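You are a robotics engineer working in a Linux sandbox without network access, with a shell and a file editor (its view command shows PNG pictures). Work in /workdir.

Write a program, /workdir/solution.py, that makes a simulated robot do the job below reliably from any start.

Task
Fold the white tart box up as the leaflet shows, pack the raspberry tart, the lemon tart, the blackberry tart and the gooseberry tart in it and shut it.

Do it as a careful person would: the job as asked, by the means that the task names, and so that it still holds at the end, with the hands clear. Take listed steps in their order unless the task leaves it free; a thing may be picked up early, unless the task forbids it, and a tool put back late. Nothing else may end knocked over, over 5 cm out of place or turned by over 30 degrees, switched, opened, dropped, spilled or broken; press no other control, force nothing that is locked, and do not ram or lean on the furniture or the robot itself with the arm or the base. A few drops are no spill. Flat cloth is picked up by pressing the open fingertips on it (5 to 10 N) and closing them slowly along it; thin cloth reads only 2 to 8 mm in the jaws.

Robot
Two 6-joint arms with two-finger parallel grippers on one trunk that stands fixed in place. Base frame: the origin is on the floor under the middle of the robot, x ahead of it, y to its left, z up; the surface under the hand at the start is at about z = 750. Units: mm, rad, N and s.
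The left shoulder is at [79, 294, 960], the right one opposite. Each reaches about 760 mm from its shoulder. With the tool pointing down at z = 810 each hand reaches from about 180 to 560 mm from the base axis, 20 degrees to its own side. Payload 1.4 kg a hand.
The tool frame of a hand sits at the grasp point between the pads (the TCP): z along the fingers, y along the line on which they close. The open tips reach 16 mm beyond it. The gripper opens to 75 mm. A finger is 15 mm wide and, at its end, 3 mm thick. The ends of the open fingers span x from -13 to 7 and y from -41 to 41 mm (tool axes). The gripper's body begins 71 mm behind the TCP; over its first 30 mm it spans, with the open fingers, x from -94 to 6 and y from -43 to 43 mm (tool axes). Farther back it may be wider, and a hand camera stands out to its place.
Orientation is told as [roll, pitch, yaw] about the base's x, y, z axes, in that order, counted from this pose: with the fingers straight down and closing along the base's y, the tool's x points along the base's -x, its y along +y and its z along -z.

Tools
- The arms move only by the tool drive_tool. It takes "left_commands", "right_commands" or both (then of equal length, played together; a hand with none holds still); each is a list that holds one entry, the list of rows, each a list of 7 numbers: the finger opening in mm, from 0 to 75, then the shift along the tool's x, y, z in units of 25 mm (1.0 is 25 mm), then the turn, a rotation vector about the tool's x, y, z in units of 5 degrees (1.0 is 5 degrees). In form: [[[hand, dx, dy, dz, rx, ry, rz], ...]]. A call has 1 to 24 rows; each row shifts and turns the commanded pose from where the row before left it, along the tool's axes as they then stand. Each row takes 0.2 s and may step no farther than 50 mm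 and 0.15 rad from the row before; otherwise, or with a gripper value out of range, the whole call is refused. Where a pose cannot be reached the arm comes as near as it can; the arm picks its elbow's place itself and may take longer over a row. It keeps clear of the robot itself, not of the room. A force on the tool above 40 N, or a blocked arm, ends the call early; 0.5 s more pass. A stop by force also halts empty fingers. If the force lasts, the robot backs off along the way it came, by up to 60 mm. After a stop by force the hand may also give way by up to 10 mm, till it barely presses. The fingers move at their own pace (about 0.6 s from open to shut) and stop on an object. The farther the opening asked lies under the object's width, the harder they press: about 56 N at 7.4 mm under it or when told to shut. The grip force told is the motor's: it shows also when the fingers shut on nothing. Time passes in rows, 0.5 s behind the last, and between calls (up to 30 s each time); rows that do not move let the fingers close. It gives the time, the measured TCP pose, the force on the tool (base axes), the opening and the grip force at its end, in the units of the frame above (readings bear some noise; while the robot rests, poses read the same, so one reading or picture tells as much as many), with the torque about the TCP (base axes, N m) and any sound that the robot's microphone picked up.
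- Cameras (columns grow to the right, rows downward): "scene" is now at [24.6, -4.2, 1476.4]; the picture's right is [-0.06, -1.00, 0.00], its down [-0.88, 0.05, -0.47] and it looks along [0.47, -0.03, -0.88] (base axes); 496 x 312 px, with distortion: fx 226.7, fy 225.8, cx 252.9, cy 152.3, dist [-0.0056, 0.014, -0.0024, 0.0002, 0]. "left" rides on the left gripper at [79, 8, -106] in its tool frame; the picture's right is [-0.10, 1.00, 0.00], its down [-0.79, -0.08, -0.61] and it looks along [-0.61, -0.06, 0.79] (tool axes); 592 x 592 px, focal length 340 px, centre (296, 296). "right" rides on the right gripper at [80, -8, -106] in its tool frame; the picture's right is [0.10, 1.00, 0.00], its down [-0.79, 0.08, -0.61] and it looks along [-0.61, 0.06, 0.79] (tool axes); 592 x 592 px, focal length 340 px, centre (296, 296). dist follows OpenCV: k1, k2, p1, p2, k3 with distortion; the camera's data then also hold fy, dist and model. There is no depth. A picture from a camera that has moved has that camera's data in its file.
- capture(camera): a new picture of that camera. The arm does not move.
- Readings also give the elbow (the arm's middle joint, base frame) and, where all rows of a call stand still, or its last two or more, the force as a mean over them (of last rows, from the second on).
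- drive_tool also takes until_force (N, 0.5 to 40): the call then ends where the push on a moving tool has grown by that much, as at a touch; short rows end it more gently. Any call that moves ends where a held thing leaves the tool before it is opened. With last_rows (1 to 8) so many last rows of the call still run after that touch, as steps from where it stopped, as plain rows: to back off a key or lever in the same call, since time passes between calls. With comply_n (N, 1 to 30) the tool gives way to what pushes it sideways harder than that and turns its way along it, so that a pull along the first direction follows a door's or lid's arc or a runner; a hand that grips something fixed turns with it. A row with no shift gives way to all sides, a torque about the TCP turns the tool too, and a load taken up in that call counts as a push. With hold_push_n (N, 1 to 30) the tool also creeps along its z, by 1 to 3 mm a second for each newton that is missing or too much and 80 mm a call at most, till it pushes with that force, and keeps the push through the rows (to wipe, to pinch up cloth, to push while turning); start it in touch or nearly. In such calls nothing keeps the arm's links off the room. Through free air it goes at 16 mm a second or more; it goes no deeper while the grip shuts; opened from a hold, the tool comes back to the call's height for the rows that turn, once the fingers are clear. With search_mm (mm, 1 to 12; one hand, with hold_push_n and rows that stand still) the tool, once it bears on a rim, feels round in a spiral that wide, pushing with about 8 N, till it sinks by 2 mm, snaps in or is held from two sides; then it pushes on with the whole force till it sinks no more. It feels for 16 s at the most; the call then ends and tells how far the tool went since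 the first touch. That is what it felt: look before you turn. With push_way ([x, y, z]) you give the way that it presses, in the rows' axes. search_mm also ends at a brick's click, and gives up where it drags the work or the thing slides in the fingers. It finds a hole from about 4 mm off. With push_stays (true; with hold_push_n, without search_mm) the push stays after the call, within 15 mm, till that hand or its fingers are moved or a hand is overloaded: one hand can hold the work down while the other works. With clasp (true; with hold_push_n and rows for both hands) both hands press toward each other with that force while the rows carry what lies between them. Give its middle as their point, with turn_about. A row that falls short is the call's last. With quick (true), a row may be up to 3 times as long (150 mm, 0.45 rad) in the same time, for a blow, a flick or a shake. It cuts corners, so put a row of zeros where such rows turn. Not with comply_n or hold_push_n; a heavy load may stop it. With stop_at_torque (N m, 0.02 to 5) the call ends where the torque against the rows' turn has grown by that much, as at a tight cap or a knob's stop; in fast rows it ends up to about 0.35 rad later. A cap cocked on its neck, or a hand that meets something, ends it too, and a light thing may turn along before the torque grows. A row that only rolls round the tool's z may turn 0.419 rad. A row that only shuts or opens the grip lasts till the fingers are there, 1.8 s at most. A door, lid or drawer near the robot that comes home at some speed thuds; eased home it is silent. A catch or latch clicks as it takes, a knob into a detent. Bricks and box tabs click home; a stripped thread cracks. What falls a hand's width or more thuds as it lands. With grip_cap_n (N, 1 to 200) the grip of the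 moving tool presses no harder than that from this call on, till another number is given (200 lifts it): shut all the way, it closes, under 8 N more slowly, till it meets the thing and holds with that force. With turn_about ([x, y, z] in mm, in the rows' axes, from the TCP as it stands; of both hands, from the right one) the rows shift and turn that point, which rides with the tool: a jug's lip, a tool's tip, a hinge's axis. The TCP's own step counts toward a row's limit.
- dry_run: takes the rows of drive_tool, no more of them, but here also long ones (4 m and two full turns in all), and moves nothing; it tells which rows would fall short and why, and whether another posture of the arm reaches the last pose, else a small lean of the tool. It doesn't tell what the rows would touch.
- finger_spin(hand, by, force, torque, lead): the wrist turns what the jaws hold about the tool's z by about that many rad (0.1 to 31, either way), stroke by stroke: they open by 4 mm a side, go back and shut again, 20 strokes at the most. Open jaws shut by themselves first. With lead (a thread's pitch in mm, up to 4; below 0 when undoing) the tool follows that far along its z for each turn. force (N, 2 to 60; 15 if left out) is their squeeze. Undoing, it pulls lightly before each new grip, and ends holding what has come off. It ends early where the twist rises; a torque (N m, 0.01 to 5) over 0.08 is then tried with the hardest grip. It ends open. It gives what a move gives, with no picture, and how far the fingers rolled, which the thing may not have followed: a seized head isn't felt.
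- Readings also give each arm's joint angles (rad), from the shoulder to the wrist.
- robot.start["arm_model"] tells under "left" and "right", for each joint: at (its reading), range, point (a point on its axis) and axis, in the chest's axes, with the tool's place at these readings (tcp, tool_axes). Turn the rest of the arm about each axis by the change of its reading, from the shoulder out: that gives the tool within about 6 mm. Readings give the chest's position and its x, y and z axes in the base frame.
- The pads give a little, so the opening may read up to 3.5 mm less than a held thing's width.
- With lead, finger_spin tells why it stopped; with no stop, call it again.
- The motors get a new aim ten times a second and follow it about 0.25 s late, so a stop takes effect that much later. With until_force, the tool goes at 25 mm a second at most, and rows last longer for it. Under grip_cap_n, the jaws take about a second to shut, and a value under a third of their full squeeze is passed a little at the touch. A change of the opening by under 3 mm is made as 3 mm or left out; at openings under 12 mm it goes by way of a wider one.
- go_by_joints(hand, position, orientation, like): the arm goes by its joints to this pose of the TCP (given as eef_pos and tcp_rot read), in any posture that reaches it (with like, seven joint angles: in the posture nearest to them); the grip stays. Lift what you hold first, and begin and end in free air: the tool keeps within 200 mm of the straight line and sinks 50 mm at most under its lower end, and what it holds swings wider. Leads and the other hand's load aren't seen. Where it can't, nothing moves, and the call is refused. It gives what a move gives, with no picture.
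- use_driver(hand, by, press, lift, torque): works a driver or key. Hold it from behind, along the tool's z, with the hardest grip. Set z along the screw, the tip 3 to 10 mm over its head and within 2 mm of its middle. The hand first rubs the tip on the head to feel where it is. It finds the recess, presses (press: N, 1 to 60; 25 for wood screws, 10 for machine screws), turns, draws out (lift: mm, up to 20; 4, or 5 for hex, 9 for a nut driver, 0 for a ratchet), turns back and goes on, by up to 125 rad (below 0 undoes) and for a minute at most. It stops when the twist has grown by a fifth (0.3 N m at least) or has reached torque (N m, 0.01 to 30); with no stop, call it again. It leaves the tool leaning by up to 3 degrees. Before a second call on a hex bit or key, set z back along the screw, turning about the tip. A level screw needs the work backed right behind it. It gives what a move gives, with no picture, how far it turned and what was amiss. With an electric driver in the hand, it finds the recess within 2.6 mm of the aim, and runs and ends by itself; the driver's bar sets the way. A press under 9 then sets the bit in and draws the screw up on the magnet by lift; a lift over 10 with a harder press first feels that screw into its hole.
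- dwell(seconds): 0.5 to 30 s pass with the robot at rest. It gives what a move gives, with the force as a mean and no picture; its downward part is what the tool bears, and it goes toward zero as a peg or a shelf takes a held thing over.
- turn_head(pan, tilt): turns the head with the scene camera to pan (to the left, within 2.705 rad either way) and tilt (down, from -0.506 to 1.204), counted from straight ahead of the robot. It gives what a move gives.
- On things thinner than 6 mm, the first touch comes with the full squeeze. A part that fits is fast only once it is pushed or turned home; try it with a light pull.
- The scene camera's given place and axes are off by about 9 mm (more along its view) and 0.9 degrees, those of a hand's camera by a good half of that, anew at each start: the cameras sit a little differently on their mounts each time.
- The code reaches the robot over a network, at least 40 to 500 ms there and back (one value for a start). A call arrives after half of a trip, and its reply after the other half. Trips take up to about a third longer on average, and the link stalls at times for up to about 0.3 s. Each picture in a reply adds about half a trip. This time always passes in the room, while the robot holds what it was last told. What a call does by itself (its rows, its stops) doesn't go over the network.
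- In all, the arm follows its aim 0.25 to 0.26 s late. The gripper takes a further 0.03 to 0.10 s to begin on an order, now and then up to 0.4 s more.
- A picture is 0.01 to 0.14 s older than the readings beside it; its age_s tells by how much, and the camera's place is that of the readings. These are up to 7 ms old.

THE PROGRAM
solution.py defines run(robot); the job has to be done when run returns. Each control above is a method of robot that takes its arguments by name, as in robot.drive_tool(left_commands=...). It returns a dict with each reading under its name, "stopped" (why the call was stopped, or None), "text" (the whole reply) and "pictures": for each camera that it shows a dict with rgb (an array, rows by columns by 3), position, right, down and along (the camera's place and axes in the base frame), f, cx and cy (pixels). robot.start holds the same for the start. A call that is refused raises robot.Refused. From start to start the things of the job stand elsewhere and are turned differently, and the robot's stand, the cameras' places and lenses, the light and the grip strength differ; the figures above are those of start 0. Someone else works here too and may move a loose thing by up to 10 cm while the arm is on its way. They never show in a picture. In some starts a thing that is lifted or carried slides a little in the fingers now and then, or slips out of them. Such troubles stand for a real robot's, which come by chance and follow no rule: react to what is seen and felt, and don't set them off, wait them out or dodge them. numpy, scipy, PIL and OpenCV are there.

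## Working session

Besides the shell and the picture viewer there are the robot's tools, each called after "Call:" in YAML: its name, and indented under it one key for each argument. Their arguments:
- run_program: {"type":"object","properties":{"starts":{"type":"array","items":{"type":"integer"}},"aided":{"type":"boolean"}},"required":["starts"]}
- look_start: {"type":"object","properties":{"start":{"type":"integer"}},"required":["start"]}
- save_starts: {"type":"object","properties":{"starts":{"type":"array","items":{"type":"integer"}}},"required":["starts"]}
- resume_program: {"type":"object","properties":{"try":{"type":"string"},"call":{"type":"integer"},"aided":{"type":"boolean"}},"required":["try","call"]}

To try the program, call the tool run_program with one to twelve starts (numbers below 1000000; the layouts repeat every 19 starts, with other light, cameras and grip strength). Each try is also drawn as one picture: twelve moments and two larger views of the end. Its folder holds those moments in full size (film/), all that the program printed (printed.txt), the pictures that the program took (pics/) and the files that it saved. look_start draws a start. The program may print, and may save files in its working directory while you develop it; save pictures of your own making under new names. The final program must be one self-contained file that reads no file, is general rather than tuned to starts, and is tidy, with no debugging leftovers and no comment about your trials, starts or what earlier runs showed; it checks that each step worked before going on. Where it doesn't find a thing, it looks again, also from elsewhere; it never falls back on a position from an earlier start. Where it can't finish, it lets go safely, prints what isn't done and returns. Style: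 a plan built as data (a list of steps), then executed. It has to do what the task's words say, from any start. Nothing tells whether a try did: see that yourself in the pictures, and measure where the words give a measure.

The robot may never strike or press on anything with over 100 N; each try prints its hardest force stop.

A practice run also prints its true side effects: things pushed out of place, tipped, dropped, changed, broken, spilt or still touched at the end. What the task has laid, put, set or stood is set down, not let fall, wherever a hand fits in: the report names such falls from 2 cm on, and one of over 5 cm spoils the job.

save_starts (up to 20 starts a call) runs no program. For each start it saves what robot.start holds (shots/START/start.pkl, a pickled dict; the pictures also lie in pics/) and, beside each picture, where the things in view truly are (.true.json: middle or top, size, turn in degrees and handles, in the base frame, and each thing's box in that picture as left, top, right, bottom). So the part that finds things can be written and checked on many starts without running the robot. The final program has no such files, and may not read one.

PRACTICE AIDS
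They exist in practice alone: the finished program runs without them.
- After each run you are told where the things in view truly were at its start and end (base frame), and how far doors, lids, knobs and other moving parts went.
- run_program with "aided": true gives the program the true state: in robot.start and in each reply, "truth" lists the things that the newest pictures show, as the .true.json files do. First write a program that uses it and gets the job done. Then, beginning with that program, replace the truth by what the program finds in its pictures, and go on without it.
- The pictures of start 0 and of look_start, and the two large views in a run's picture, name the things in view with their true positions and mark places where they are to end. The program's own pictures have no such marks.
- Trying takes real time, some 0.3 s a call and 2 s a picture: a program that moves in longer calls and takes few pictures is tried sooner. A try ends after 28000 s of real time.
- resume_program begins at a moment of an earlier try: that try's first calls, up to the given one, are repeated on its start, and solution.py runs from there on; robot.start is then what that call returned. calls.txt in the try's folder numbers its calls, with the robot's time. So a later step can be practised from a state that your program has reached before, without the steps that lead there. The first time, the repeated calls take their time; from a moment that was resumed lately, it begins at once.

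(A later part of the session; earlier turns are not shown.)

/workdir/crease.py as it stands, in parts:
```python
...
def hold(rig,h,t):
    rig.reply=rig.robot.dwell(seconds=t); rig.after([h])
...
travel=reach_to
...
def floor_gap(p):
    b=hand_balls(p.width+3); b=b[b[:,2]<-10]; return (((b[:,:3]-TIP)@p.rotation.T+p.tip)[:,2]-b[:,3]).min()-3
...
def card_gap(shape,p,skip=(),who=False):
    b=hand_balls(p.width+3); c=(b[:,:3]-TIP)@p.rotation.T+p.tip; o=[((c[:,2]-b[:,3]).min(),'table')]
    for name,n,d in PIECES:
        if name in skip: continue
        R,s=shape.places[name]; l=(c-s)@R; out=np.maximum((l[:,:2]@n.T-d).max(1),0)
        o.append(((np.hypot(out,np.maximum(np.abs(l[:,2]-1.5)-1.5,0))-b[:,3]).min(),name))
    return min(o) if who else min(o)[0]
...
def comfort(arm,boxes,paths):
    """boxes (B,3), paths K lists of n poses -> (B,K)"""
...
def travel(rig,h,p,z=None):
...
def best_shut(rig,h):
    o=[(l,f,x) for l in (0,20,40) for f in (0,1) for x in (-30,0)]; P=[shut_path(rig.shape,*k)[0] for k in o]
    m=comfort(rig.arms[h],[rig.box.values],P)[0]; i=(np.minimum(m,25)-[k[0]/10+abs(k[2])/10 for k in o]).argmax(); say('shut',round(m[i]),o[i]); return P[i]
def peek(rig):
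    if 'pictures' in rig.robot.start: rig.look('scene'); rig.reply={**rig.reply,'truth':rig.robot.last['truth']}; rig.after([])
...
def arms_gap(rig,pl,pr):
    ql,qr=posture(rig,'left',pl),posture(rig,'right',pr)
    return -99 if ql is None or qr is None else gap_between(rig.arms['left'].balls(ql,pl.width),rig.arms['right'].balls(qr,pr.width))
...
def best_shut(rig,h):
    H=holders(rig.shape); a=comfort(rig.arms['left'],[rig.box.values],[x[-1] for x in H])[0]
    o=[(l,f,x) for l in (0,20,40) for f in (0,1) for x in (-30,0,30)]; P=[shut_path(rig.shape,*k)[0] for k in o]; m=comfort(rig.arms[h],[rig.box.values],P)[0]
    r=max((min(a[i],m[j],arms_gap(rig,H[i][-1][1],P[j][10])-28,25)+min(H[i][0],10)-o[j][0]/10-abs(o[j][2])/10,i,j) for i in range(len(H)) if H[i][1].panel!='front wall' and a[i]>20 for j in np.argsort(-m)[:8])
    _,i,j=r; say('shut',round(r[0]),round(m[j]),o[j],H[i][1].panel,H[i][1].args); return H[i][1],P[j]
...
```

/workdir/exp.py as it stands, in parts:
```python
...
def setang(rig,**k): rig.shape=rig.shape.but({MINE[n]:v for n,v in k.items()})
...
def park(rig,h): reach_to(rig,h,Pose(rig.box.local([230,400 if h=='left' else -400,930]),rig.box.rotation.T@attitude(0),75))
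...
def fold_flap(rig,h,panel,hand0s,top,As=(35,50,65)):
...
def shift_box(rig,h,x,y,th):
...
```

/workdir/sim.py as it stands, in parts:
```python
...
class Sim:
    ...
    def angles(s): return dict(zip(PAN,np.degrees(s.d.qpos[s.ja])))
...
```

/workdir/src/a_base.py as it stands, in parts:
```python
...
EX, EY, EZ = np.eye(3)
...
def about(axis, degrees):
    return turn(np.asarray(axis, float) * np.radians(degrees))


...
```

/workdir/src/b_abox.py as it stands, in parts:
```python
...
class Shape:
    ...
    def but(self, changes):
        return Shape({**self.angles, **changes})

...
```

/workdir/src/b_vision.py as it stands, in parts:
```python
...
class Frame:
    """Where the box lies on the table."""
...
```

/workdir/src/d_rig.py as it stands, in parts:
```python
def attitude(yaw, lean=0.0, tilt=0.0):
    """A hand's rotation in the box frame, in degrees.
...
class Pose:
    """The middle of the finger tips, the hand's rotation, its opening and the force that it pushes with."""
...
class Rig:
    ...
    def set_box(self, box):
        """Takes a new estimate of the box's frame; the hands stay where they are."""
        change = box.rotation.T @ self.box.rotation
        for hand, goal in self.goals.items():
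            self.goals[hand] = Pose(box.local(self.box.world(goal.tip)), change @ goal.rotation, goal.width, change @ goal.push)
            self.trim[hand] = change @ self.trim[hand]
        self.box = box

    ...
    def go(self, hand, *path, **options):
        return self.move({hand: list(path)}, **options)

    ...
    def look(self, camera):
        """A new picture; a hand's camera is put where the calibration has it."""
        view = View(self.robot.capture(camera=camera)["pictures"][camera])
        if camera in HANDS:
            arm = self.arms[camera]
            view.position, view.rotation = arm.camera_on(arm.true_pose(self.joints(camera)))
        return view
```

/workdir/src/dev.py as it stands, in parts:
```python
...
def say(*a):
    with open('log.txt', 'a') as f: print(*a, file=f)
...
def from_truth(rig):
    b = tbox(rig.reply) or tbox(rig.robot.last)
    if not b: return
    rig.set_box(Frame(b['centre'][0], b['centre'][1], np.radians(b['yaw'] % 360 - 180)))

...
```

```bash
cd /workdir; ls runs | head -5; ls runs/001*/pics runs/002*/pics | head -60; ls runs/078_start14/pics | tail -30
```

```text
002_start0
003_start0
004_start0
004_start7
005_start0
runs/002_start0/pics:
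000_left.json
000_left.png
000_right.json
000_right.png
000_scene.json
000_scene.png
003_scene.json
003_scene.png
005_right.json
005_right.png
007_right.json
007_right.png
010_right.json
010_right.png
012_right.json
012_right.png
014_right.json
014_right.png
016_right.json
016_right.png
019_right.json
019_right.png
021_right.json
021_right.png
460_scene.json
460_scene.png
464_right.json
464_right.png
465_scene.json
465_scene.png
471_scene.json
471_scene.png
473_scene.json
473_scene.png
475_scene.json
475_scene.png
477_scene.json
477_scene.png
479_scene.json
479_scene.png
481_scene.json
481_scene.png
483_scene.json
483_scene.png
485_scene.json
485_scene.pngls: cannot access 'runs/001*/pics': No such file or directory
```

```bash
cd /workdir; python3 - <<'E'
import cv2,glob,numpy as np
fs=sorted(glob.glob('runs/002_start0/pics/0*_right.png'))[1:]+sorted(glob.glob('runs/003_start0/pics/0*_right.png'))[1:5]
ims=[cv2.resize(cv2.imread(f),(296,296)) for f in fs]
for i,f in zip(ims,fs): cv2.putText(i,f[5:8]+f[-14:-10],(5,20),0,.6,(255,0,255),2)
while len(ims)%4: ims.append(ims[0]*0)
cv2.imwrite('v/a.png',np.vstack([np.hstack(ims[i:i+4]) for i in range(0,len(ims),4)]))
E
```

```text
(no output)
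```

View /workdir/v/a.png

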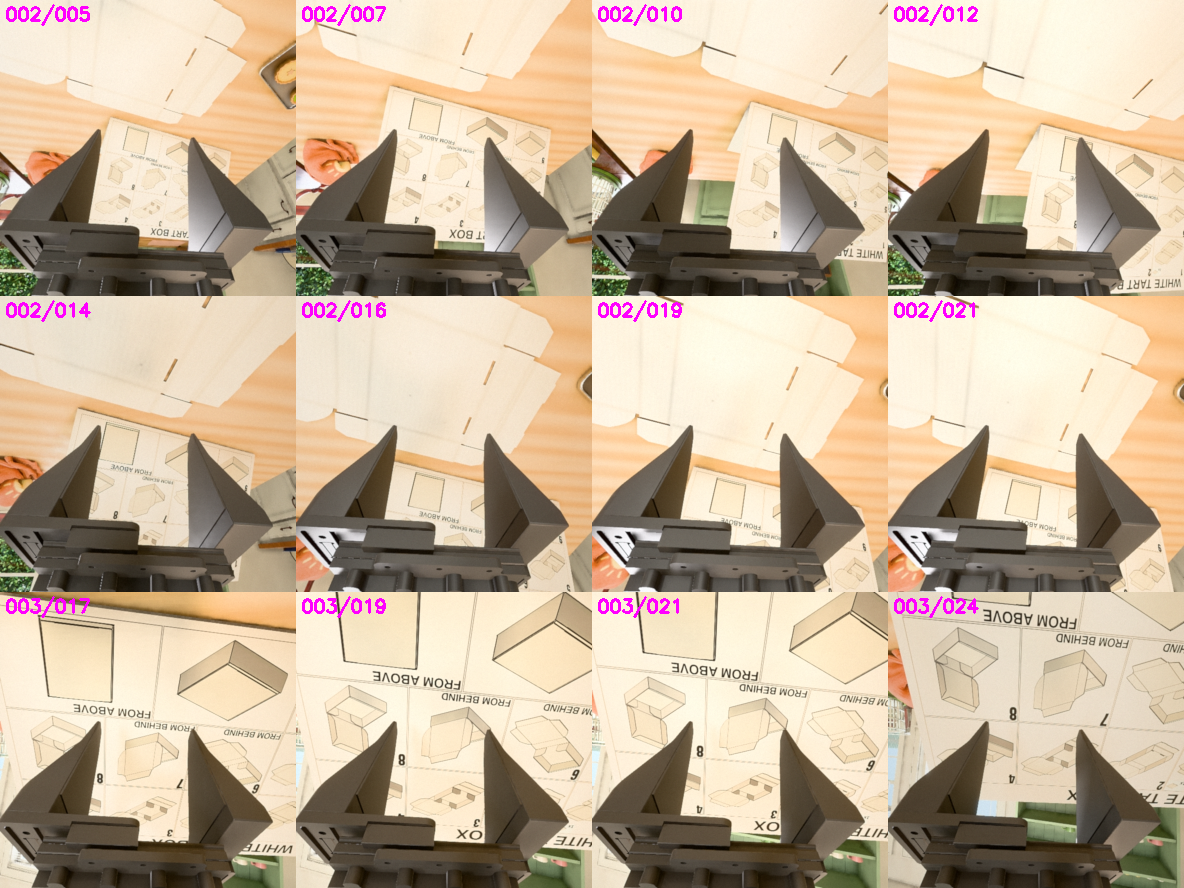

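```bash
cd /workdir; cat src/b_abox.py | head -70; ls runs/078_start14 | grep -v ck_ | head; grep -n "^#36[0-9]" runs/076_start14/log.txt | cut -c1-260 | head
```

```text
# The box frame has its origin on the table under the middle of the base, X across the box and away
# from the robot, Y toward the double front wall, Z up. All measures are those of the flat blank.
def oblong(x0, x1, y0, y1):
    return [(x0, y0), (x1, y0), (x1, y1), (x0, y1)]


def mirrored(polygon, side):
    return [(side * x, y) for x, y in polygon]


FRONT_EAR = [(89.5, 88), (134, 88), (134, 127), (124, 147.2), (89.5, 147.2)]
BACK_EAR = [(89.5, -88), (134, -88), (134, -124), (124, -144.6), (89.5, -144.6)]
WING = [(81.5, -147), (90, -148.7), (97, -153), (110, -168), (123, -192), (123, -291), (83, -308), (81.5, -308)]
SLOTS = [oblong(x, x + 36, 82.5, 86.7) for x in (-65, 29)]
# Each panel: the panel that it hangs on, a point of its crease, the way out from the crease, its convex pieces.
PANELS = {
    "base": (None, None, None, [oblong(-86.5, 86.5, -91.7, 91.6)]),
    "front wall": ("base", (0, 91.6), (0, 1), [oblong(-86.5, 86.5, 91.6, 140.5)]),
    "wall top": ("front wall", (0, 140.5), (0, 1), [oblong(-84, 84, 140.5, 147.3)]),
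    "inner wall": ("wall top", (0, 147.3), (0, 1), [[(-84, 147.3), (84, 147.3), (81.3, 193.6), (-81.3, 193.6)],
                                                    oblong(-62, -32.5, 193.6, 196.4), oblong(32.5, 62, 193.6, 196.4)]),
    "back wall": ("base", (0, -91.7), (0, -1), [oblong(-86.5, 86.5, -140.8, -91.7)]),
    "lid": ("back wall", (0, -140.8), (0, -1), [oblong(-81.5, 81.5, -314, -140.8)]),
    "flap": ("lid", (0, -314), (0, -1), [[(-76, -314), (76, -314), (66, -355), (-66, -355)]]),
}
for name, side in (("far", 1), ("near", -1)):
    PANELS[f"{name} side"] = ("base", (86.5 * side, 0), (side, 0), [mirrored(oblong(86.5, 135.6, -88, 88), side)])
    PANELS[f"{name} front ear"] = (f"{name} side", (110 * side, 88), (0, 1), [mirrored(FRONT_EAR, side)])
    PANELS[f"{name} back ear"] = (f"{name} side", (110 * side, -88), (0, -1), [mirrored(BACK_EAR, side)])
    PANELS[f"{name} wing"] = ("lid", (81.5 * side, -240), (side, 0), [mirrored(WING, side)])


def edge_samples(polygon, step=4.0):
    """Points along a convex polygon in the middle of the card, and their normals out of it."""
    corners = np.c_[polygon, np.full(len(polygon), CARD / 2)]
    samples = []
    for a, b in zip(corners, np.roll(corners, -1, 0)):
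        length = np.linalg.norm(b - a)
        if length >= 8:
            normal = np.cross(b - a, EZ) / length
            normal *= np.sign(normal @ (a - corners.mean(0)))
            samples += [(a + (b - a) * s / length, normal) for s in np.linspace(2, length - 2, max(2, int(length / step)))]
    return np.array(samples)


SAMPLES = {name: np.concatenate([edge_samples(piece) for piece in panel[3]]) for name, panel in PANELS.items()}


class Shape:
    """The card with its creases at given angles in degrees."""

    def __init__(self, angles):
        self.angles = {name: angles.get(name, 0.0) for name in PANELS}
        self.places = {"base": (np.eye(3), np.zeros(3))}
        for name, (parent, point, out, _) in PANELS.items():
            if parent:
                rotation, shift = self.places[parent]
                fold, hinge = about(np.cross(np.r_[out, 0], EZ), self.angles[name]), np.r_[point, CARD / 2]
                self.places[name] = rotation @ fold, rotation @ (hinge - fold @ hinge) + shift

    def but(self, changes):
        return Shape({**self.angles, **changes})

    def point(self, name, flat):
        """Where a point of the flat blank has got to."""
        rotation, shift = self.places[name]
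        return np.asarray(flat, float) @ rotation.T + shift

    def faces(self):
        """The corners of each piece's two faces."""
calls.txt
film
film.png
log.txt
pics
printed.txt
rec.pkl
see_392.pkl
solution.py
3:#360 r g[-86,-20,28] e[-1.2,4.4,-0.0] w50 F[-2,0,2] r[1,0,0] M[-4,4,-3] G0 B396,-108,751,-11 BW29 FBe83 FS89 FW90 IW98 NBe83 NFe90 NS89 NW89 WT80 
4:#361 r g[-86,-20,28] e[-0.0,5.7,-1.3] w2 F[-2,-2,2] r[1,0,0] M[16,-10,-5] G53 B393,-106,752,-10 BW29 FBe83 FS89 FW90 IW98 NBe83 NFe90 NS89 NW89 WT80 
5:#362 r g[-35,-98,28] e[1.3,5.6,-0.9] w2 F[0,1,-1] r[1,-1,0] M[7,3,-4] G53 B426,-168,752,5 BW29 FBe83 FS89 FW90 IW98 NBe83 NFe90 NS89 NW89 WT80 
6:#363 r g[-86,-20,82] e[4.3,3.8,0.8] w40 F[-1,0,-2] r[1,-1,0] M[2,-5,-5] G0 B427,-168,751,6 BW29 FBe83 FS89 FW90 IW98 NBe83 NFe90 NS89 NW89 WT80 
8:#366 r g[0,-296,184] e[-2.4,1.5,0.7] w72 F[-3,7,0] r[-1,-1,0] M[-11,-3,7] G0 B427,-168,751,6 BW29 FBe83 FS89 IW98 LID-2 NBe83 NS89 NW89 WT80 
9:#367 r g[0,-296,144] e[-0.7,1.0,3.1] w72 F[-1,0,1] r[1,-1,0] M[-7,4,4] G0 B427,-168,751,6 BW29 FBe83 FS89 IW98 LID-2 NBe83 NS89 NW89 WT80 
10:#368 r g[0,-243,114] e[0.4,2.2,1.5] w72 F[-2,1,0] r[0,-1,0] M[-9,4,1] G0 B427,-168,751,6 BW29 FBe83 FS89 IW98 LID-2 NBe83 NFe90 NS89 NW89 WT80 
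11:#369 r g[0,-187,171] e[0.3,2.0,1.4] w66 F[2,-4,-2] r[0,-1,0] M[6,-2,4] G0 B427,-167,752,6 BW51 FBe86 FS89 IW98 NBe86 NFe90 NS89 NW89 WT80 
```

```bash
cd /workdir; cat src/d_rig.py
```

```text
def attitude(yaw, lean=0.0, tilt=0.0):
    """A hand's rotation in the box frame, in degrees.

    At yaw 0 the fingers close along Y and the camera is on the -X side. Lean swings the finger tips away
    from the camera's side; tilt swings them toward the tool's +y.
    """
    return about(EZ, yaw) @ about(EY, -lean) @ about(EX, tilt) @ DOWN


class Pose:
    """The middle of the finger tips, the hand's rotation, its opening and the force that it pushes with."""

    def __init__(self, tip, rotation, width=0.0, push=(0, 0, 0)):
        self.tip, self.rotation, self.width, self.push = np.array(tip, float), rotation, float(width), np.array(push, float)

    def but(self, tip=None, rotation=None, width=None, push=None, shift=(0, 0, 0)):
        return Pose((self.tip if tip is None else np.array(tip, float)) + shift, self.rotation if rotation is None else rotation,
                    self.width if width is None else width, self.push if push is None else push)

    def toward(self, other, share):
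        return Pose(self.tip + (other.tip - self.tip) * share, self.rotation @ turn(rotvec(self.rotation.T @ other.rotation) * share),
                    self.width + (other.width - self.width) * share, self.push + (other.push - self.push) * share)


class Rig:
    """Moves the finger tips to true poses in the box frame."""

    def __init__(self, robot):
        self.robot, self.reply = robot, robot.start
        self.arms = {hand: Arm(robot.start, hand) for hand in HANDS}
        self.box = Frame(400, 0, 0)
        self.trim = {hand: np.zeros(3) for hand in HANDS}
        self.goals = {hand: Pose(EZ, DOWN) for hand in HANDS}
        self.goals = {hand: self.where(hand) for hand in HANDS}

    def set_box(self, box):
        """Takes a new estimate of the box's frame; the hands stay where they are."""
        change = box.rotation.T @ self.box.rotation
        for hand, goal in self.goals.items():
            self.goals[hand] = Pose(box.local(self.box.world(goal.tip)), change @ goal.rotation, goal.width, change @ goal.push)
            self.trim[hand] = change @ self.trim[hand]
        self.box = box

    def joints(self, hand):
        """The joints' angles, less what the hand's push has bent them by."""
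        arm = self.arms[hand]
        q = arm.joints(self.reply)
        return q - arm.chain.effort(q, self.box.rotation @ self.goals[hand].push) * Chain.HIDDEN_GIVE

    def where(self, hand):
        """The pose that the hand has got to."""
        arm = self.arms[hand]
        position, rotation = arm.true_pose(self.joints(hand))
        return Pose(self.box.local(position + rotation @ TIP), self.box.rotation.T @ rotation, self.reply[hand + "_width"])

    def force(self, hand):
        return np.array(self.reply[hand + "_contact_force"]) @ self.box.rotation

    def joints_for(self, hand, pose, q, trim=np.zeros(3)):
        rotation = self.box.rotation @ pose.rotation
        return self.arms[hand].solve(self.box.world(pose.tip + trim) - rotation @ TIP, rotation, q)

    def fill(self, start, poses, speed, spin):
        """The poses with so many more between them that no row is longer than speed (mm) or spin (degrees)."""
        rows = []
        for pose in poses:
            length = max((np.linalg.norm(pose.tip - start.tip) + np.linalg.norm(pose.push - start.push)) / speed,
                         np.degrees(np.linalg.norm(rotvec(start.rotation.T @ pose.rotation))) / spin,
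                         np.linalg.norm(pose.push - start.push) / 4)
            count = max(1, int(np.ceil(length - 1e-3)))
            rows += [start.toward(pose, (i + 1) / count) for i in range(count)]
            start = pose
        return rows

    def rows_for(self, hand, poses):
        """The rows of drive_tool for these poses, and the arm's state after each."""
        arm = self.arms[hand]
        (position, rotation), q, lead, rows, angles = arm.command, arm.q, arm.lead, [], []
        for pose in poses:
            before, q = q, self.joints_for(hand, pose, q, self.trim[hand])
            if q is not None:
                lead = np.clip(lead + 2 * (q - before), -Chain.FRICTION, Chain.FRICTION)
                command = q + lead + arm.chain.effort(q, self.box.rotation @ pose.push) * (Chain.GIVE + Chain.HIDDEN_GIVE)
            if q is None or arm.chain.room(command) < 0.035:
                raise Trouble(f"the {hand} hand cannot reach {np.round(pose.tip)} of the box")
            p, r = arm.chain.forward(command)[:2]
            row = np.r_[np.clip(pose.width, 0, 75), rotation.T @ (p - position) / 25, rotvec(rotation.T @ r) / np.radians(5)]
            rows.append([float(value) for value in row])
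            angles.append((q, lead, (p, r)))
            position, rotation = p, r
        return rows, angles

    def move(self, paths, speed=35.0, spin=6.5, rest=0, **options):
        """Takes each hand through its list of poses; says whether no stop came in between."""
        poses = {hand: self.fill(self.goals[hand], path, speed, spin) for hand, path in paths.items()}
        count = max(map(len, poses.values())) + rest
        poses = {hand: path + path[-1:] * (count - len(path)) for hand, path in poses.items()}
        planned = {hand: self.rows_for(hand, path) for hand, path in poses.items()}
        for first in range(0, count, 24):
            last = min(first + 24, count)
            commands = {hand + "_commands": [rows[first:last]] for hand, (rows, _) in planned.items()}
            self.reply = self.robot.drive_tool(**commands, **options)
            short = [hand for hand in paths if f"{hand} hand out of reach" in self.reply["text"]]
            for hand, (rows, angles) in planned.items():
                arm = self.arms[hand]
                (arm.q, arm.lead, arm.command), self.goals[hand] = angles[last - 1], poses[hand][last - 1]
                if self.reply["stopped"] or hand in short:
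                    self.take_over(hand)
            self.after(list(paths))
            if short:
                raise Trouble(f"the {short[0]} arm is in the robot's own way")
            if self.reply["stopped"]:
                return False
        return True

    def take_over(self, hand):
        """Goes on from where the hand is, after a call that was cut short."""
        arm = self.arms[hand]
        arm.q, arm.command = arm.joints(self.reply), read_pose(self.reply, hand)
        arm.lead, self.trim[hand] = np.zeros(6), np.zeros(3)
        self.goals[hand] = self.goals[hand].but(push=np.zeros(3))
        self.goals[hand] = self.where(hand).but(width=self.goals[hand].width)

    def after(self, hands):
        pass

    def go(self, hand, *path, **options):
        return self.move({hand: list(path)}, **options)

    def settle(self, hand, within=1.0, rounds=3, axes=(1, 1, 1)):
        """Shifts the command until the tips rest at their goal despite the joints' friction."""
        for _ in range(rounds):
            miss = (self.goals[hand].tip - self.where(hand).tip) * axes
            if np.linalg.norm(miss) < within:
                return
            self.trim[hand] = np.clip(self.trim[hand] + 0.7 * miss, -12, 12)
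            self.go(hand, self.goals[hand])

    def look(self, camera):
        """A new picture; a hand's camera is put where the calibration has it."""
        view = View(self.robot.capture(camera=camera)["pictures"][camera])
        if camera in HANDS:
            arm = self.arms[camera]
            view.position, view.rotation = arm.camera_on(arm.true_pose(self.joints(camera)))
        return view
```

```bash
cd /workdir; sed -n '398,418p;435,439p;455,464p;477,490p;508,588p' crease.py
```

```text
def piece_table():
    T=[]
    for name,panel in PANELS.items():
        for piece in panel[3]:
            a=np.array(piece,float); e=np.roll(a,-1,0)-a; n=np.c_[e[:,1],-e[:,0]]/np.linalg.norm(e,axis=1)[:,None]
            n*=np.sign(((a-a.mean(0))*n).sum(1))[:,None]; T.append((name,n,(a*n).sum(1)))
    return T
PIECES=piece_table()
def card_gap(shape,p,skip=(),who=False):
    b=hand_balls(p.width+3); c=(b[:,:3]-TIP)@p.rotation.T+p.tip; o=[((c[:,2]-b[:,3]).min(),'table')]
    for name,n,d in PIECES:
        if name in skip: continue
        R,s=shape.places[name]; l=(c-s)@R; out=np.maximum((l[:,:2]@n.T-d).max(1),0)
        o.append(((np.hypot(out,np.maximum(np.abs(l[:,2]-1.5)-1.5,0))-b[:,3]).min(),name))
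    return min(o) if who else min(o)[0]
class Grip:
    def __init__(s,panel,along,depth,lean,flip):
        _,p,u,_=PANELS[panel]; s.panel=panel; u=np.r_[u,0.]; a=np.cross(u,EZ); s.args=(along,depth,lean,flip)
        s.tip=np.r_[p,1.5]+a*along+u*depth; z=-(u*np.cos(np.radians(lean))+a*np.sin(np.radians(lean))); y=EZ*(-1 if flip else 1); s.R=np.c_[np.cross(y,z),y,z]
    def on(s,shape,w=0,back=0):
        R=shape.places[s.panel][0]; return Pose(shape.point(s.panel,s.tip-s.R[:,2]*back),R@s.R,w)
def take(rig,h,g,shape=None,w=50,back=55,z=110):
    shape=shape or rig.shape
    travel(rig,h,g.on(shape,w,back),z); sight(rig,h,reach=15,swing=5); rig.go(h,g.on(shape,w),speed=10); rig.go(h,g.on(shape,14),g.on(shape,0),rest=3,grip_cap_n=200)
def leave(rig,h,g,w=40,back=55):
    s=rig.shape; rig.go(h,g.on(s),g.on(s,14),g.on(s,w),g.on(s,w),g.on(s,w,back),speed=15)
def comfort(arm,boxes,paths):
    """boxes (B,3), paths K lists of n poses -> (B,K)"""
    tips=np.array([[p.tip for p in P] for P in paths]); rots=np.array([[p.rotation for p in P] for P in paths]); o=[]
    for b in boxes:
        f=Frame(*b); R=f.rotation@rots; pos=f.world(tips)-R@TIP
        q,wrist=arm.chain.postures(pos,R); room=np.degrees(arm.chain.room(q-arm.errors[:6]))*2
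        x,y,z=np.moveaxis(pos[...,None]+R@BULK[:,:3].T,-2,0)
        gap=np.minimum(np.hypot(np.maximum(x-146,0),np.maximum(z-835,0)),np.hypot(np.maximum(np.hypot(x-60,np.abs(y)-300)-40,0),np.maximum(z-990,0)))-BULK[:,3]
        o.append(np.minimum(room,gap.min(-1)-30).min(-1))
    return np.array(o)
def tip_box(rig,h,sy,top,places,N=6):
    H=np.array([0,91.6*sy,1.5]); o=[]
    for k in ('near side','far side'):
      for al in (-45,-20,0,20,45):
        for lam in range(-50,51,10):
            for f in (0,1):
                g=Grip(k,al,26,lam,f); p=g.on(rig.shape.but({k:90}))
                P=[Pose(H+about(EX,-t*sy)@(p.tip-H),about(EX,-t*sy)@p.rotation,0,-EZ*N*min(1,.4+t/25)) for t in np.linspace(0,top,int(top/5)+1)]
                c=min(card_gap(rig.shape,p.but(width=40),(k,)),card_gap(Shape({}),P[-1]))
                if c>4: o.append((g,P))
    B=[(x,y,np.radians(t)) for x,y,t in places]
    m=np.minimum(comfort(rig.arms[h],B,[P[::3]+P[-1:] for g,P in o]),comfort(rig.arms[h],[rig.box.values],[[g.on(rig.shape,50,55),P[0]] for g,P in o]))
    i,j=np.unravel_index(m.argmax(),m.shape); g,P=o[j]; say('tip',round(m.max()),places[i],g.panel,g.args)
    take(rig,h,g); carry(rig,h,*places[i]); rig.go(h,P[0],spin=3); rig.go(h,*P[:9],spin=4,speed=10); rig.go(h,*P[9:],spin=4,speed=10); hold(rig,h,8); rig.go(h,*P[::-1],spin=5,speed=15); return g
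def fold_flap(rig,h,panel,hand0s,top,As=(35,50,65)):
    o=flap_options(rig,panel,hand0s,top,As); m=comfort(rig.arms[h],[rig.box.values],[x[-1] for x in o])[0]
    i=(np.minimum(m,25)+np.array([x[0] for x in o])).argmax(); _,(h0,A,*c),g,P=o[i]; say('fold',panel,round(m[i]),h0,A,c,g.args,len(o))
    S=rig.shape; A0=S.angles['back wall']; end=.64*(top-12)
    travel(rig,h,P[0],230); sight(rig,h,reach=15,swing=5); rig.go(h,P[1],speed=10); rig.go(h,P[1].but(width=40),P[1].but(width=14),P[2],rest=3,grip_cap_n=200)
    rig.go(h,*[g.on(S.but({'back wall':A0+(A-A0)*s,panel:h0+(top-h0)*s})) for s in np.linspace(0,1,int((top-h0)/5))],speed=15); hold(rig,h,8)
    rig.go(h,*[g.on(S.but({'back wall':A+(A0-A)*s,panel:top+(max(end,h0)-top)*s})) for s in np.linspace(0,1,9)],speed=15)
    rig.go(h,P[-2].but(width=14),P[-2].but(width=30),P[-2].but(width=30),P[-1],speed=15)
    A=angles(rig.reply); rig.shape=S.but({MINE[k]:v for k,v in A.items() if k in ('BW','LID','NW','FWg','FL')})
def shift_box(rig,h,x,y,th):
    o=[]
    for k in ('near side','far side'):
      for al in (-20,20,45):
        for lam in range(-40,41,20):
            for f in (0,1):
                g=Grip(k,al,26,lam,f); P=[g.on(rig.shape,50,55),g.on(rig.shape,50)]
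                if min(card_gap(rig.shape,p) for p in P)>4: o.append((g,P))
    m=np.minimum(comfort(rig.arms[h],[rig.box.values,(x,y,np.radians(th))],[P for g,P in o]).min(0),30)-[abs(g.args[2])/10 for g,P in o]; g=o[m.argmax()][0]; say('shift',round(m.max()),g.panel,g.args)
    take(rig,h,g); carry(rig,h,x,y,th); leave(rig,h,g); sight(rig,h,reach=15,swing=5)
def balls_gap(shape,c,r,skip=()):
    """c (...,n,3) in box frame"""
    o=c[...,2]-r
    for name,n,d in PIECES:
        if name in skip: continue
        R,s=shape.places[name]; l=(c-s)@R; out=np.maximum((l[...,:2]@n.T-d).max(-1),0)
        o=np.minimum(o,np.hypot(out,np.maximum(np.abs(l[...,2]-1.5)-1.5,0))-r)
    return o.min(-1)
def posture(rig,h,p):
    arm=rig.arms[h]; R=rig.box.rotation@p.rotation; q=arm.chain.postures(rig.box.world(p.tip)-R@TIP,R)[0]
    q=rig.joints_for(h,p,q-arm.errors[:6]); return q if q is not None and arm.chain.room(q)>.05 else None
def travel(rig,h,p,z=None):
    arm=rig.arms[h]; g=rig.goals[h].but(push=(0,0,0)); other=rig.arms[[x for x in HANDS if x!=h][0]]; ob=other.balls(other.q,40); w=max(g.width,p.width)
    qb=posture(rig,h,p)
    if qb is None: raise Trouble('no reach')
    def ups(p,q):
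        o=[[]]
        for back,up in ((0,40),(40,0),(0,90),(50,50),(90,0)):
            k=posture(rig,h,p.but(shift=EZ*up-p.rotation[:,2]*back))
            if k is not None: o.append([k])
        return o
    def legs(Q): return np.concatenate([np.linspace(a,b,int(np.abs((b-a)*[1,1,1,.5,.5,.3]).max()/.06)+2)[1:] for a,b in zip(Q,Q[1:])])
    def gap(Q):
        L=legs(Q); B=np.array([arm.balls(q,w) for q in L]); c=balls_gap(rig.shape,rig.box.local(B[...,:3]),B[...,3])
        n=len(L); ease=np.maximum(0,20-6*np.minimum(np.arange(n),np.arange(n)[::-1]))
        return min((c+ease).min(),min(gap_between(b,ob) for b in B[::2])-15,min(arm.body_gap(q,w) for q in L[::2])-15)
    cands=[[arm.q]+a+m+b+[qb] for a in ups(g,arm.q) for b in ups(p,qb) for k in (0,.2,.4) for m in [[((a or [arm.q])[0]+(b or [qb])[0])/2-k*np.array([0,.8,.3,-1.1,0,0])] if k else []] if not m or arm.chain.room(m[0])>.06]
    cands.sort(key=lambda Q:len(legs(Q))); best=(-1e9,None)
    for Q in cands:
        c=gap(Q)
        if c>best[0]: best=(c,Q)
        if c>18: break
    if best[0]<15: say('travel gap',round(best[0]))
    L=legs(best[1]); P=[]
    for i,q in enumerate(L[:-1]):
        pos,R=arm.true_pose(q); P.append(Pose(rig.box.local(pos+R@TIP),rig.box.rotation.T@R,g.width if i<2 else p.width))
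    rig.go(h,*P,p,spin=8,speed=40)
reach_to=travel
_sight=sight
def sight(rig,h,*a,**k):
    if rig.shape.angles['back wall']<10: return _sight(rig,h,*a,**k)
    if 'pictures' in rig.robot.start:
        keep(rig,h,rig.look(h)); rig.look('scene'); r=rig.reply; rig.reply={**r,'truth':rig.robot.last['truth']}
    from_truth(rig); rig.shape=rig.shape.but({MINE[k]:v for k,v in angles(rig.reply).items() if k in ('BW','LID','NW','FWg','FL')})
    if 'pictures' in rig.robot.start: rig.set_box(Frame(*(rig.box.values+[3,0,0])))
def flap_options(rig,panel,hand0s,top,As):
    depth=18 if top<130 else 25
    S=rig.shape; A0=S.angles['back wall']; end=.64*(top-12); o=[]; s={'near wing':-1,'far wing':1,'flap':0}[panel]
    for al in ([s*a for a in (-30,-5,20,40)] if s else (-45,0,45)):
      for lam in range(-60,61,12):
        for f in (0,1):
          g=Grip(panel,al,depth,lam,f)
          for h0 in hand0s:
            first=S.but({panel:h0}); a=[g.on(first,72,55),g.on(first,72)]
            c0=min(card_gap(S,p) for p in a+[a[0].toward(a[1],.6)])
            if c0<3: continue
            for A in As:
                shapes=[first]+[S.but({'back wall':b,panel:t}) for b,t in (((A0+A)/2,(h0+top)/2),(A,top))]+[S.but({panel:max(end,h0)})]
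                P=[g.on(s) for s in shapes]+[g.on(shapes[-1],30,45)]
                c=min(card_gap(s,p,(g.panel,)) for s,p in zip(shapes+[shapes[-1]],P))
                if c>-3: o.append((min(c,0)*3+min(c0-12,0)*1.5-abs(A-A0)/6-(h0-S.angles[panel])/8-abs(lam)/25,(h0,A,round(c0),round(c)),g,a+P))
    return o
```

```bash
cd /workdir; for r in 072 073 074 076 078; do echo "== $r"; sed -n '/^def run(robot)/,$p' runs/${r}_start14/solution.py | grep -v "^RESUME" | cut -c1-220 | head -16; done
```

```text
== 072
def run(robot):
    rig,_=restore(robot); h='right'
    from_truth(rig); setang(rig,BW=35)
    shift_box(rig,h,410,-170,12)
    fold_flap(rig,h,'flap',(0,15,30),105,(20,35))
    if rig.shape.angles['flap']<40: setang(rig,FL=58)
    fold_flap(rig,h,'flap',(60,75,90),155,(15,25,35))
    park(rig,h); rig.look('scene')

== 073
def run(robot):
    rig,_=restore(robot); h='right'
    from_truth(rig); setang(rig,BW=32,FL=63)
    fold_flap(rig,h,'flap',(60,75,90),155,(15,25,35))
    if rig.shape.angles['flap']<70: setang(rig,FL=88)
    fold_flap(rig,h,'near wing',(0,15,30,45),105)
    if rig.shape.angles['near wing']<40: setang(rig,NW=58)
    shift_box(rig,h,420,-110,-40)
    fold_flap(rig,h,'near wing',(60,75,90),155)
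    fold_flap(rig,h,'far wing',(0,15,30,45),105)
    if rig.shape.angles['far wing']<40: setang(rig,FWg=58)
    fold_flap(rig,h,'far wing',(60,75,90),155)
    park(rig,h); rig.look('scene')

== 074
def run(robot):
    rig,_=restore(robot); h='right'
    from_truth(rig); setang(rig,BW=26,FL=92,NW=90,FWg=0,LID=-3)
    fold_flap(rig,h,'far wing',(0,15,30,45),105,(26,35,50))
    if rig.shape.angles['far wing']<40: setang(rig,FWg=58)
    fold_flap(rig,h,'far wing',(60,75,90),155)
    if rig.shape.angles['far wing']<70: setang(rig,FWg=88)
    shift_box(rig,h,400,-110,-10)
    park(rig,h); rig.look('scene')
    best_lid_path(rig,h)

== 076
def run(robot):
    rig,_=restore(robot); h='right'
    from_truth(rig); setang(rig,BW=29,FL=92,NW=90,FWg=90,LID=-2)
    shift_box(rig,h,430,-170,5)
    P=best_shut(rig,h)
    travel(rig,h,P[0]); rig.go(h,P[1],speed=10)
    for p in P[2:5]: rig.go(h,p,speed=8,spin=4)
    peek(rig); from_truth(rig); rig.set_box(Frame(*(rig.box.values+[3,0,0])))
    for p in P[5:]: rig.go(h,p,speed=6,spin=4); peek(rig)

== 078
def run(robot):
    rig,_=restore(robot); h='right'
    from_truth(rig); setang(rig,BW=79,FL=100,NW=90,FWg=90,LID=0)
    k=(40,0,0); rig.go(h,*[fork(rig.shape,b,0,a,0,*k,g,72)[0] for b,a,g in ((55,35,0),(32,35,10),(32,-30,10))],speed=12); setang(rig,BW=33)
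    g=Grip('far side',-40,28,-40,1); carry(rig,'left',420,-135,-2); leave(rig,'left',g,w=30,back=60); sight(rig,h)
    B,P=best_shut(rig,h)
    travel(rig,'left',B[0]); rig.go('left',B[1],speed=6)
    travel(rig,h,P[0]); rig.go(h,P[1],speed=10)
    for p in P[2:-2]: rig.go(h,p,speed=8,spin=4); peek(rig)
```

```bash
cd /workdir; ./x 071 256 <<'E'
from_truth(rig); setang(rig,BW=35)
shift_box(rig,h,410,-170,12)
fold_flap(rig,h,'flap',(0,15,30),95,(20,35))
if rig.shape.angles['flap']<40: setang(rig,FL=53)
fold_flap(rig,h,'near wing',(0,15,30),105)
if rig.shape.angles['near wing']<40: setang(rig,NW=58)
shift_box(rig,h,420,-110,-40)
fold_flap(rig,h,'near wing',(60,75,90),155)
if rig.shape.angles['near wing']<70: setang(rig,NW=90)
fold_flap(rig,h,'far wing',(0,15,30),105,(26,35,50))
if rig.shape.angles['far wing']<40: setang(rig,FWg=58)
fold_flap(rig,h,'far wing',(60,75,90),155)
if rig.shape.angles['far wing']<70: setang(rig,FWg=88)
shift_box(rig,h,420,-140,0)
park(rig,h); rig.look('scene')
E
grep -v "^#" /tmp/fk/log.txt | tail -12
```

```text
runs/071_start14/ck_at_256.pkl
fake ok
shift 30 near side (-20, 26, 0, 1)
fold flap 26 0 35 [15, 15] (-45, 18, 48, 0) 326
fold near wing 23 15 35 [23, 3] (-40, 18, -24, 0) 417
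shift 30 near side (-20, 26, 0, 1)
fold near wing 32 75 35 [11, 2] (30, 25, -36, 1) 310
fold far wing 11 30 35 [12, 11] (-5, 18, 60, 0) 454
fold far wing 29 75 50 [19, 2] (-30, 25, 36, 0) 369
shift 30 near side (-20, 26, 0, 1)
```

Call:
resume_program:
  try: "071_start14"
  call: 256
  aided: true

```text
start 14: the program ran to its end; ended at 813 s after 76 calls; force stops 1, the hardest at 40 N; side effects: none; picture: runs/080_start14/film.png
truly, at the start (base frame, mm): white tart box middle [350.0, -206.0, 751.0], turned 161.0 degrees; raspberry tart middle [378.0, 179.0, 763.0], turned -114.0 degrees; white tart box inside top [349.0, -208.0, 753.0], turned 161.0 degrees; lemon tart middle [343.0, 100.0, 763.0], turned -114.0 degrees; blackberry tart middle [456.0, 145.0, 763.0], turned -114.0 degrees; gooseberry tart middle [422.0, 66.0, 763.0], turned -114.0 degrees; small baking sheet middle [400.0, 123.0, 755.0], turned -114.0 degrees; white tart box right front ear middle [284.0, -59.0, 751.0], turned to -0.0 degrees (shut 90.0, open 0.0); white tart box right side middle [245.0, -170.0, 751.0], turned to 0.0 degrees (shut 90.0, open 0.0); white tart box front wall middle [388.0, -96.0, 751.0], turned to -0.0 degrees (shut 90.0, open 0.0); white tart box wall top middle [397.0, -70.0, 751.0], turned to -0.0 degrees (shut 90.0, open 0.0); white tart box inner wall middle [406.0, -44.0, 751.0], turned to 0.0 degrees (shut 90.0, open 0.0); white tart box right back ear middle [207.0, -279.0, 751.0], turned to 0.0 degrees (shut 90.0, open 0.0); white tart box left front ear middle [493.0, -131.0, 751.0], turned to -0.0 degrees (shut 90.0, open 0.0); white tart box left side middle [455.0, -242.0, 751.0], turned to 0.0 degrees (shut 90.0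, open 0.0); white tart box back wall middle [312.0, -316.0, 751.0], turned to -0.0 degrees (shut 90.0, open 0.0)
truly, at the end (base frame, mm): white tart box middle [416.0, -135.0, 751.0], turned 180.0 degrees; raspberry tart middle [378.0, 179.0, 763.0], turned -114.0 degrees; white tart box inside top [416.0, -137.0, 753.0], turned 180.0 degrees; lemon tart middle [344.0, 101.0, 763.0], turned -114.0 degrees; blackberry tart middle [457.0, 145.0, 763.0], turned -114.0 degrees; gooseberry tart middle [422.0, 66.0, 763.0], turned -114.0 degrees; white tart box right lid wing middle [333.0, -341.0, 834.0], turned to 86.9 degrees (shut 90.0, open 0.0); white tart box lid flap middle [415.0, -427.0, 875.0], turned to 53.2 degrees (shut 90.0, open 0.0); white tart box lid middle [416.0, -347.0, 815.0], turned to -1.7 degrees (shut 90.0, open 0.0); white tart box right back ear middle [356.0, -227.0, 776.0], turned to 82.8 degrees (shut 90.0, open 0.0); white tart box left lid wing middle [497.0, -341.0, 834.0], turned to 91.6 degrees (shut 90.0, open 0.0); white tart box back wall middle [416.0, -249.0, 764.0], turned to 29.2 degrees (shut 90.0, open 0.0); white tart box right side middle [329.0, -135.0, 776.0], turned to 88.9 degrees (shut 90.0, open 0.0); white tart box left back ear middle [476.0, -227.0, 777.0], turned to 82.7 degrees (shut 90.0, open 0.0); small baking sheet middle [400.0, 123.0, 755.0], turned -113.0 degrees; white tart box right front ear middle [359.0, -47.0, 777.0], turned to 89.6 degrees (shut 90.0, open 0.0)
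truly, parts that move: white tart box right front ear turns from 90 (shut) to 0 (open) degrees: -0 at the start, -27.8 to 139.6 on the way, 89.6 at the end; white tart box right side turns from 90 (shut) to 0 (open) degrees: 0 at the start, 0 to 147.8 on the way, 88.9 at the end; white tart box front wall turns from 90 (shut) to 0 (open) degrees: -0 at the start, -3.7 to 91.2 on the way, 89.5 at the end; white tart box wall top turns from 90 (shut) to 0 (open) degrees: -0 at the start, -0.1 to 107.5 on the way, 80.5 at the end; white tart box inner wall turns from 90 (shut) to 0 (open) degrees: 0 at the start, 0 to 111 on the way, 98.6 at the end; white tart box right back ear turns from 90 (shut) to 0 (open) degrees: 0 at the start, -27.8 to 138.5 on the way, 82.8 at the end; white tart box left front ear turns from 90 (shut) to 0 (open) degrees: -0 at the start, -33.6 to 139.5 on the way, 89.6 at the end; white tart box left side turns from 90 (shut) to 0 (open) degrees: 0 at the start, 0 to 149.6 on the way, 88.8 at the end
```

```bash
cd /workdir; L2X='s/ (FS|NS|FW|IW|WT|NFe|FFe)[0-9]+//g; s/ l g[^r]* r g/ r g/;' ./l2 200 | grep -i -B3 -A3 "force" | cut -c1-200 | head -30; tail -2 runs/080_start14/log.txt | cut -c1-200
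```

```text
#328 r g[-86,-20,82] e[2.6,2.0,-0.8] w40 F[0,1,-3] r[1,-1,0] M[3,-5,-2] G0 B416,-135,751,0 BW29 FBe83 FS89 FW90 IW99 NBe83 NFe90 NS89 NW87 WT80 
#331 r g[-189,-265,180] e[0.5,-0.8,-4.5] w74 F[4,-2,1] r[0,-1,0] M[-7,-3,5] G0 B416,-135,751,0 BW29 FBe83 FL53 FS89 LID-2 NBe83 NFe90 NS89 NW87 
```

```bash
cd /workdir; cat >> crease.py <<'E'
def tucker(y,z,psi,side,yaw,w=45):
    R=about(EX,-psi)@about(EY,-side)@attitude(yaw); u=about(EX,-psi)@EY
    return Pose(np.array([0,y,z])-u*w/2,R,w)
TUCK=((95,150),(95,77),(75,77),(77,58),(102,58),(102,32))
def pick(rig,h,o,other=None):
    m=comfort(rig.arms[h],[rig.box.values],[x[-1] for x in o])[0]; s=np.minimum(m,25)-[x[0] for x in o]; i=s.argmax(); say('pick',round(m[i]),o[i][:-1]); return o[i]
def rear_stop(rig):
    o=[]
    for yaw,w in ((0,0),(180,0),(90,50),(270,50)):
        for psi in (25,35,45):
            for side in (-20,0,20):
                p=Pose([0,-97,38],about(EX,psi)@about(EY,-side)@attitude(yaw),w)
                if floor_gap(p)>8 and card_gap(rig.shape,p.but(shift=-EY*6))>0: o.append((abs(side)/5+(w==0)*8,(yaw,psi,side),[p.but(shift=[0,-25,30]),p.but(shift=[0,-10,0]),p]))
    return pick(rig,'right',o)[-1]
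E
./x 080 331 <<'E'
from_truth(rig); rig.set_box(Frame(*(rig.box.values+[3,0,0]))); setang(rig,BW=29,FL=53,NW=88,FWg=90,LID=-2)
B,P=best_shut(rig,h)
travel(rig,'left',B[0]); rig.go('left',B[1],speed=6)
travel(rig,h,P[0]); rig.go(h,P[1],speed=10)
rig.go(h,*P[2:5],speed=8,spin=4); rig.go(h,*P[5:8],speed=8,spin=4); peek(rig); setang(rig,BW=90,LID=62)
_,k,T=pick(rig,'left',[(abs(side)/5,(25,side,yaw),[tucker(y,z,25,side,yaw) for y,z in TUCK]) for side in (-30,-15,0,15,30,45) for yaw in (0,180)])
say([round(arms_gap(rig,p,rig.goals[h])) for p in T])
rig.go('left',rig.goals['left'].but(shift=[0,45,20])); travel(rig,'left',T[0]); rig.go('left',T[1],speed=8,rest=2); peek(rig); setang(rig,LID=75)
R=rear_stop(rig); rig.go(h,rig.goals[h].but(shift=[0,-30,30])); travel(rig,h,R[0]); rig.go(h,*R[1:],speed=8); peek(rig)
for y in (88,81,75): rig.go('left',tucker(y,77,*k).but(push=[0,-3,0]),speed=4,rest=2); peek(rig)
for p in T[3:]: rig.go('left',p,speed=6,rest=2); peek(rig)
rig.go('left',T[-1].but(shift=[0,10,70])); rig.go(h,R[0]); peek(rig); hold(rig,h,30); peek(rig)
E
grep -v "^#" /tmp/fk/log.txt | tail -12
```

```text
runs/080_start14/ck_at_331.pkl
call 341 ['left'] gap 29 low 102 body 211
fake ok
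shut 21 25 (315, 70, 45, 30, 40) (270, 55, 0)
travel gap 5
pick 41 (0.0, (25, 0, 0))
[57, 30, 10, 17, 41, 47]
pick 59 (0.0, (90, 25, 0))
```

Call:
resume_program:
  try: "080_start14"
  call: 331
  aided: true

```text
start 14: the program ran to its end; ended at 906 s after 34 calls; force stops 0; side effects: none; picture: runs/081_start14/film.png
truly, at the start (base frame, mm): white tart box middle [350.0, -206.0, 751.0], turned 161.0 degrees; raspberry tart middle [378.0, 179.0, 763.0], turned -114.0 degrees; white tart box inside top [349.0, -208.0, 753.0], turned 161.0 degrees; lemon tart middle [343.0, 100.0, 763.0], turned -114.0 degrees; blackberry tart middle [456.0, 145.0, 763.0], turned -114.0 degrees; gooseberry tart middle [422.0, 66.0, 763.0], turned -114.0 degrees; small baking sheet middle [400.0, 123.0, 755.0], turned -114.0 degrees; white tart box right front ear middle [284.0, -59.0, 751.0], turned to -0.0 degrees (shut 90.0, open 0.0); white tart box right side middle [245.0, -170.0, 751.0], turned to 0.0 degrees (shut 90.0, open 0.0); white tart box front wall middle [388.0, -96.0, 751.0], turned to -0.0 degrees (shut 90.0, open 0.0); white tart box wall top middle [397.0, -70.0, 751.0], turned to -0.0 degrees (shut 90.0, open 0.0); white tart box inner wall middle [406.0, -44.0, 751.0], turned to 0.0 degrees (shut 90.0, open 0.0); white tart box right back ear middle [207.0, -279.0, 751.0], turned to 0.0 degrees (shut 90.0, open 0.0); white tart box left front ear middle [493.0, -131.0, 751.0], turned to -0.0 degrees (shut 90.0, open 0.0); white tart box left side middle [455.0, -242.0, 751.0], turned to 0.0 degrees (shut 90.0, open 0.0); white tart box back wall middle [312.0, -316.0, 751.0], turned to -0.0 degrees (shut 90.0, open 0.0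)
truly, at the end (base frame, mm): white tart box middle [423.0, -123.0, 751.0], turned 179.0 degrees; raspberry tart middle [378.0, 179.0, 763.0], turned -114.0 degrees; lemon tart middle [344.0, 101.0, 763.0], turned -114.0 degrees; blackberry tart middle [457.0, 145.0, 763.0], turned -114.0 degrees; gooseberry tart middle [422.0, 66.0, 763.0], turned -114.0 degrees; white tart box back wall middle [422.0, -216.0, 776.0], turned to 86.7 degrees (shut 90.0, open 0.0); white tart box lid flap middle [424.0, -44.0, 807.0], turned to 91.1 degrees (shut 90.0, open 0.0); white tart box wall top middle [424.0, -35.0, 801.0], turned to 80.5 degrees (shut 90.0, open 0.0); white tart box front wall middle [424.0, -31.0, 776.0], turned to 89.5 degrees (shut 90.0, open 0.0); white tart box lid middle [423.0, -132.0, 814.0], turned to 84.5 degrees (shut 90.0, open 0.0); white tart box right lid wing middle [340.0, -125.0, 795.0], turned to 87.4 degrees (shut 90.0, open 0.0); white tart box right side middle [336.0, -122.0, 776.0], turned to 88.8 degrees (shut 90.0, open 0.0); white tart box left side middle [510.0, -124.0, 776.0], turned to 88.8 degrees (shut 90.0, open 0.0); small baking sheet middle [400.0, 123.0, 755.0], turned -113.0 degrees; tart box leaflet middle [711.0, -149.0, 883.0], turned -78.0 degrees
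truly, parts that move: white tart box right front ear turns from 90 (shut) to 0 (open) degrees: -0 at the start, -0 to 90.8 on the way, 89.6 at the end; white tart box right side turns from 90 (shut) to 0 (open) degrees: 0 at the start, 0 to 89 on the way, 88.8 at the end; white tart box front wall turns from 90 (shut) to 0 (open) degrees: -0 at the start, -0 to 90.5 on the way, 89.5 at the end; white tart box wall top turns from 90 (shut) to 0 (open) degrees: -0 at the start, -0 to 80.5 on the way, 80.5 at the end; white tart box inner wall turns from 90 (shut) to 0 (open) degrees: 0 at the start, 0 to 98.6 on the way, 98.5 at the end; white tart box right back ear turns from 90 (shut) to 0 (open) degrees: 0 at the start, 0 to 90 on the way, 89.3 at the end; white tart box left front ear turns from 90 (shut) to 0 (open) degrees: -0 at the start, -0 to -0 on the way, -0 at the end; white tart box left side turns from 90 (shut) to 0 (open) degrees: 0 at the start, 0 to 89.1 on the way, 88.8 at the end
```

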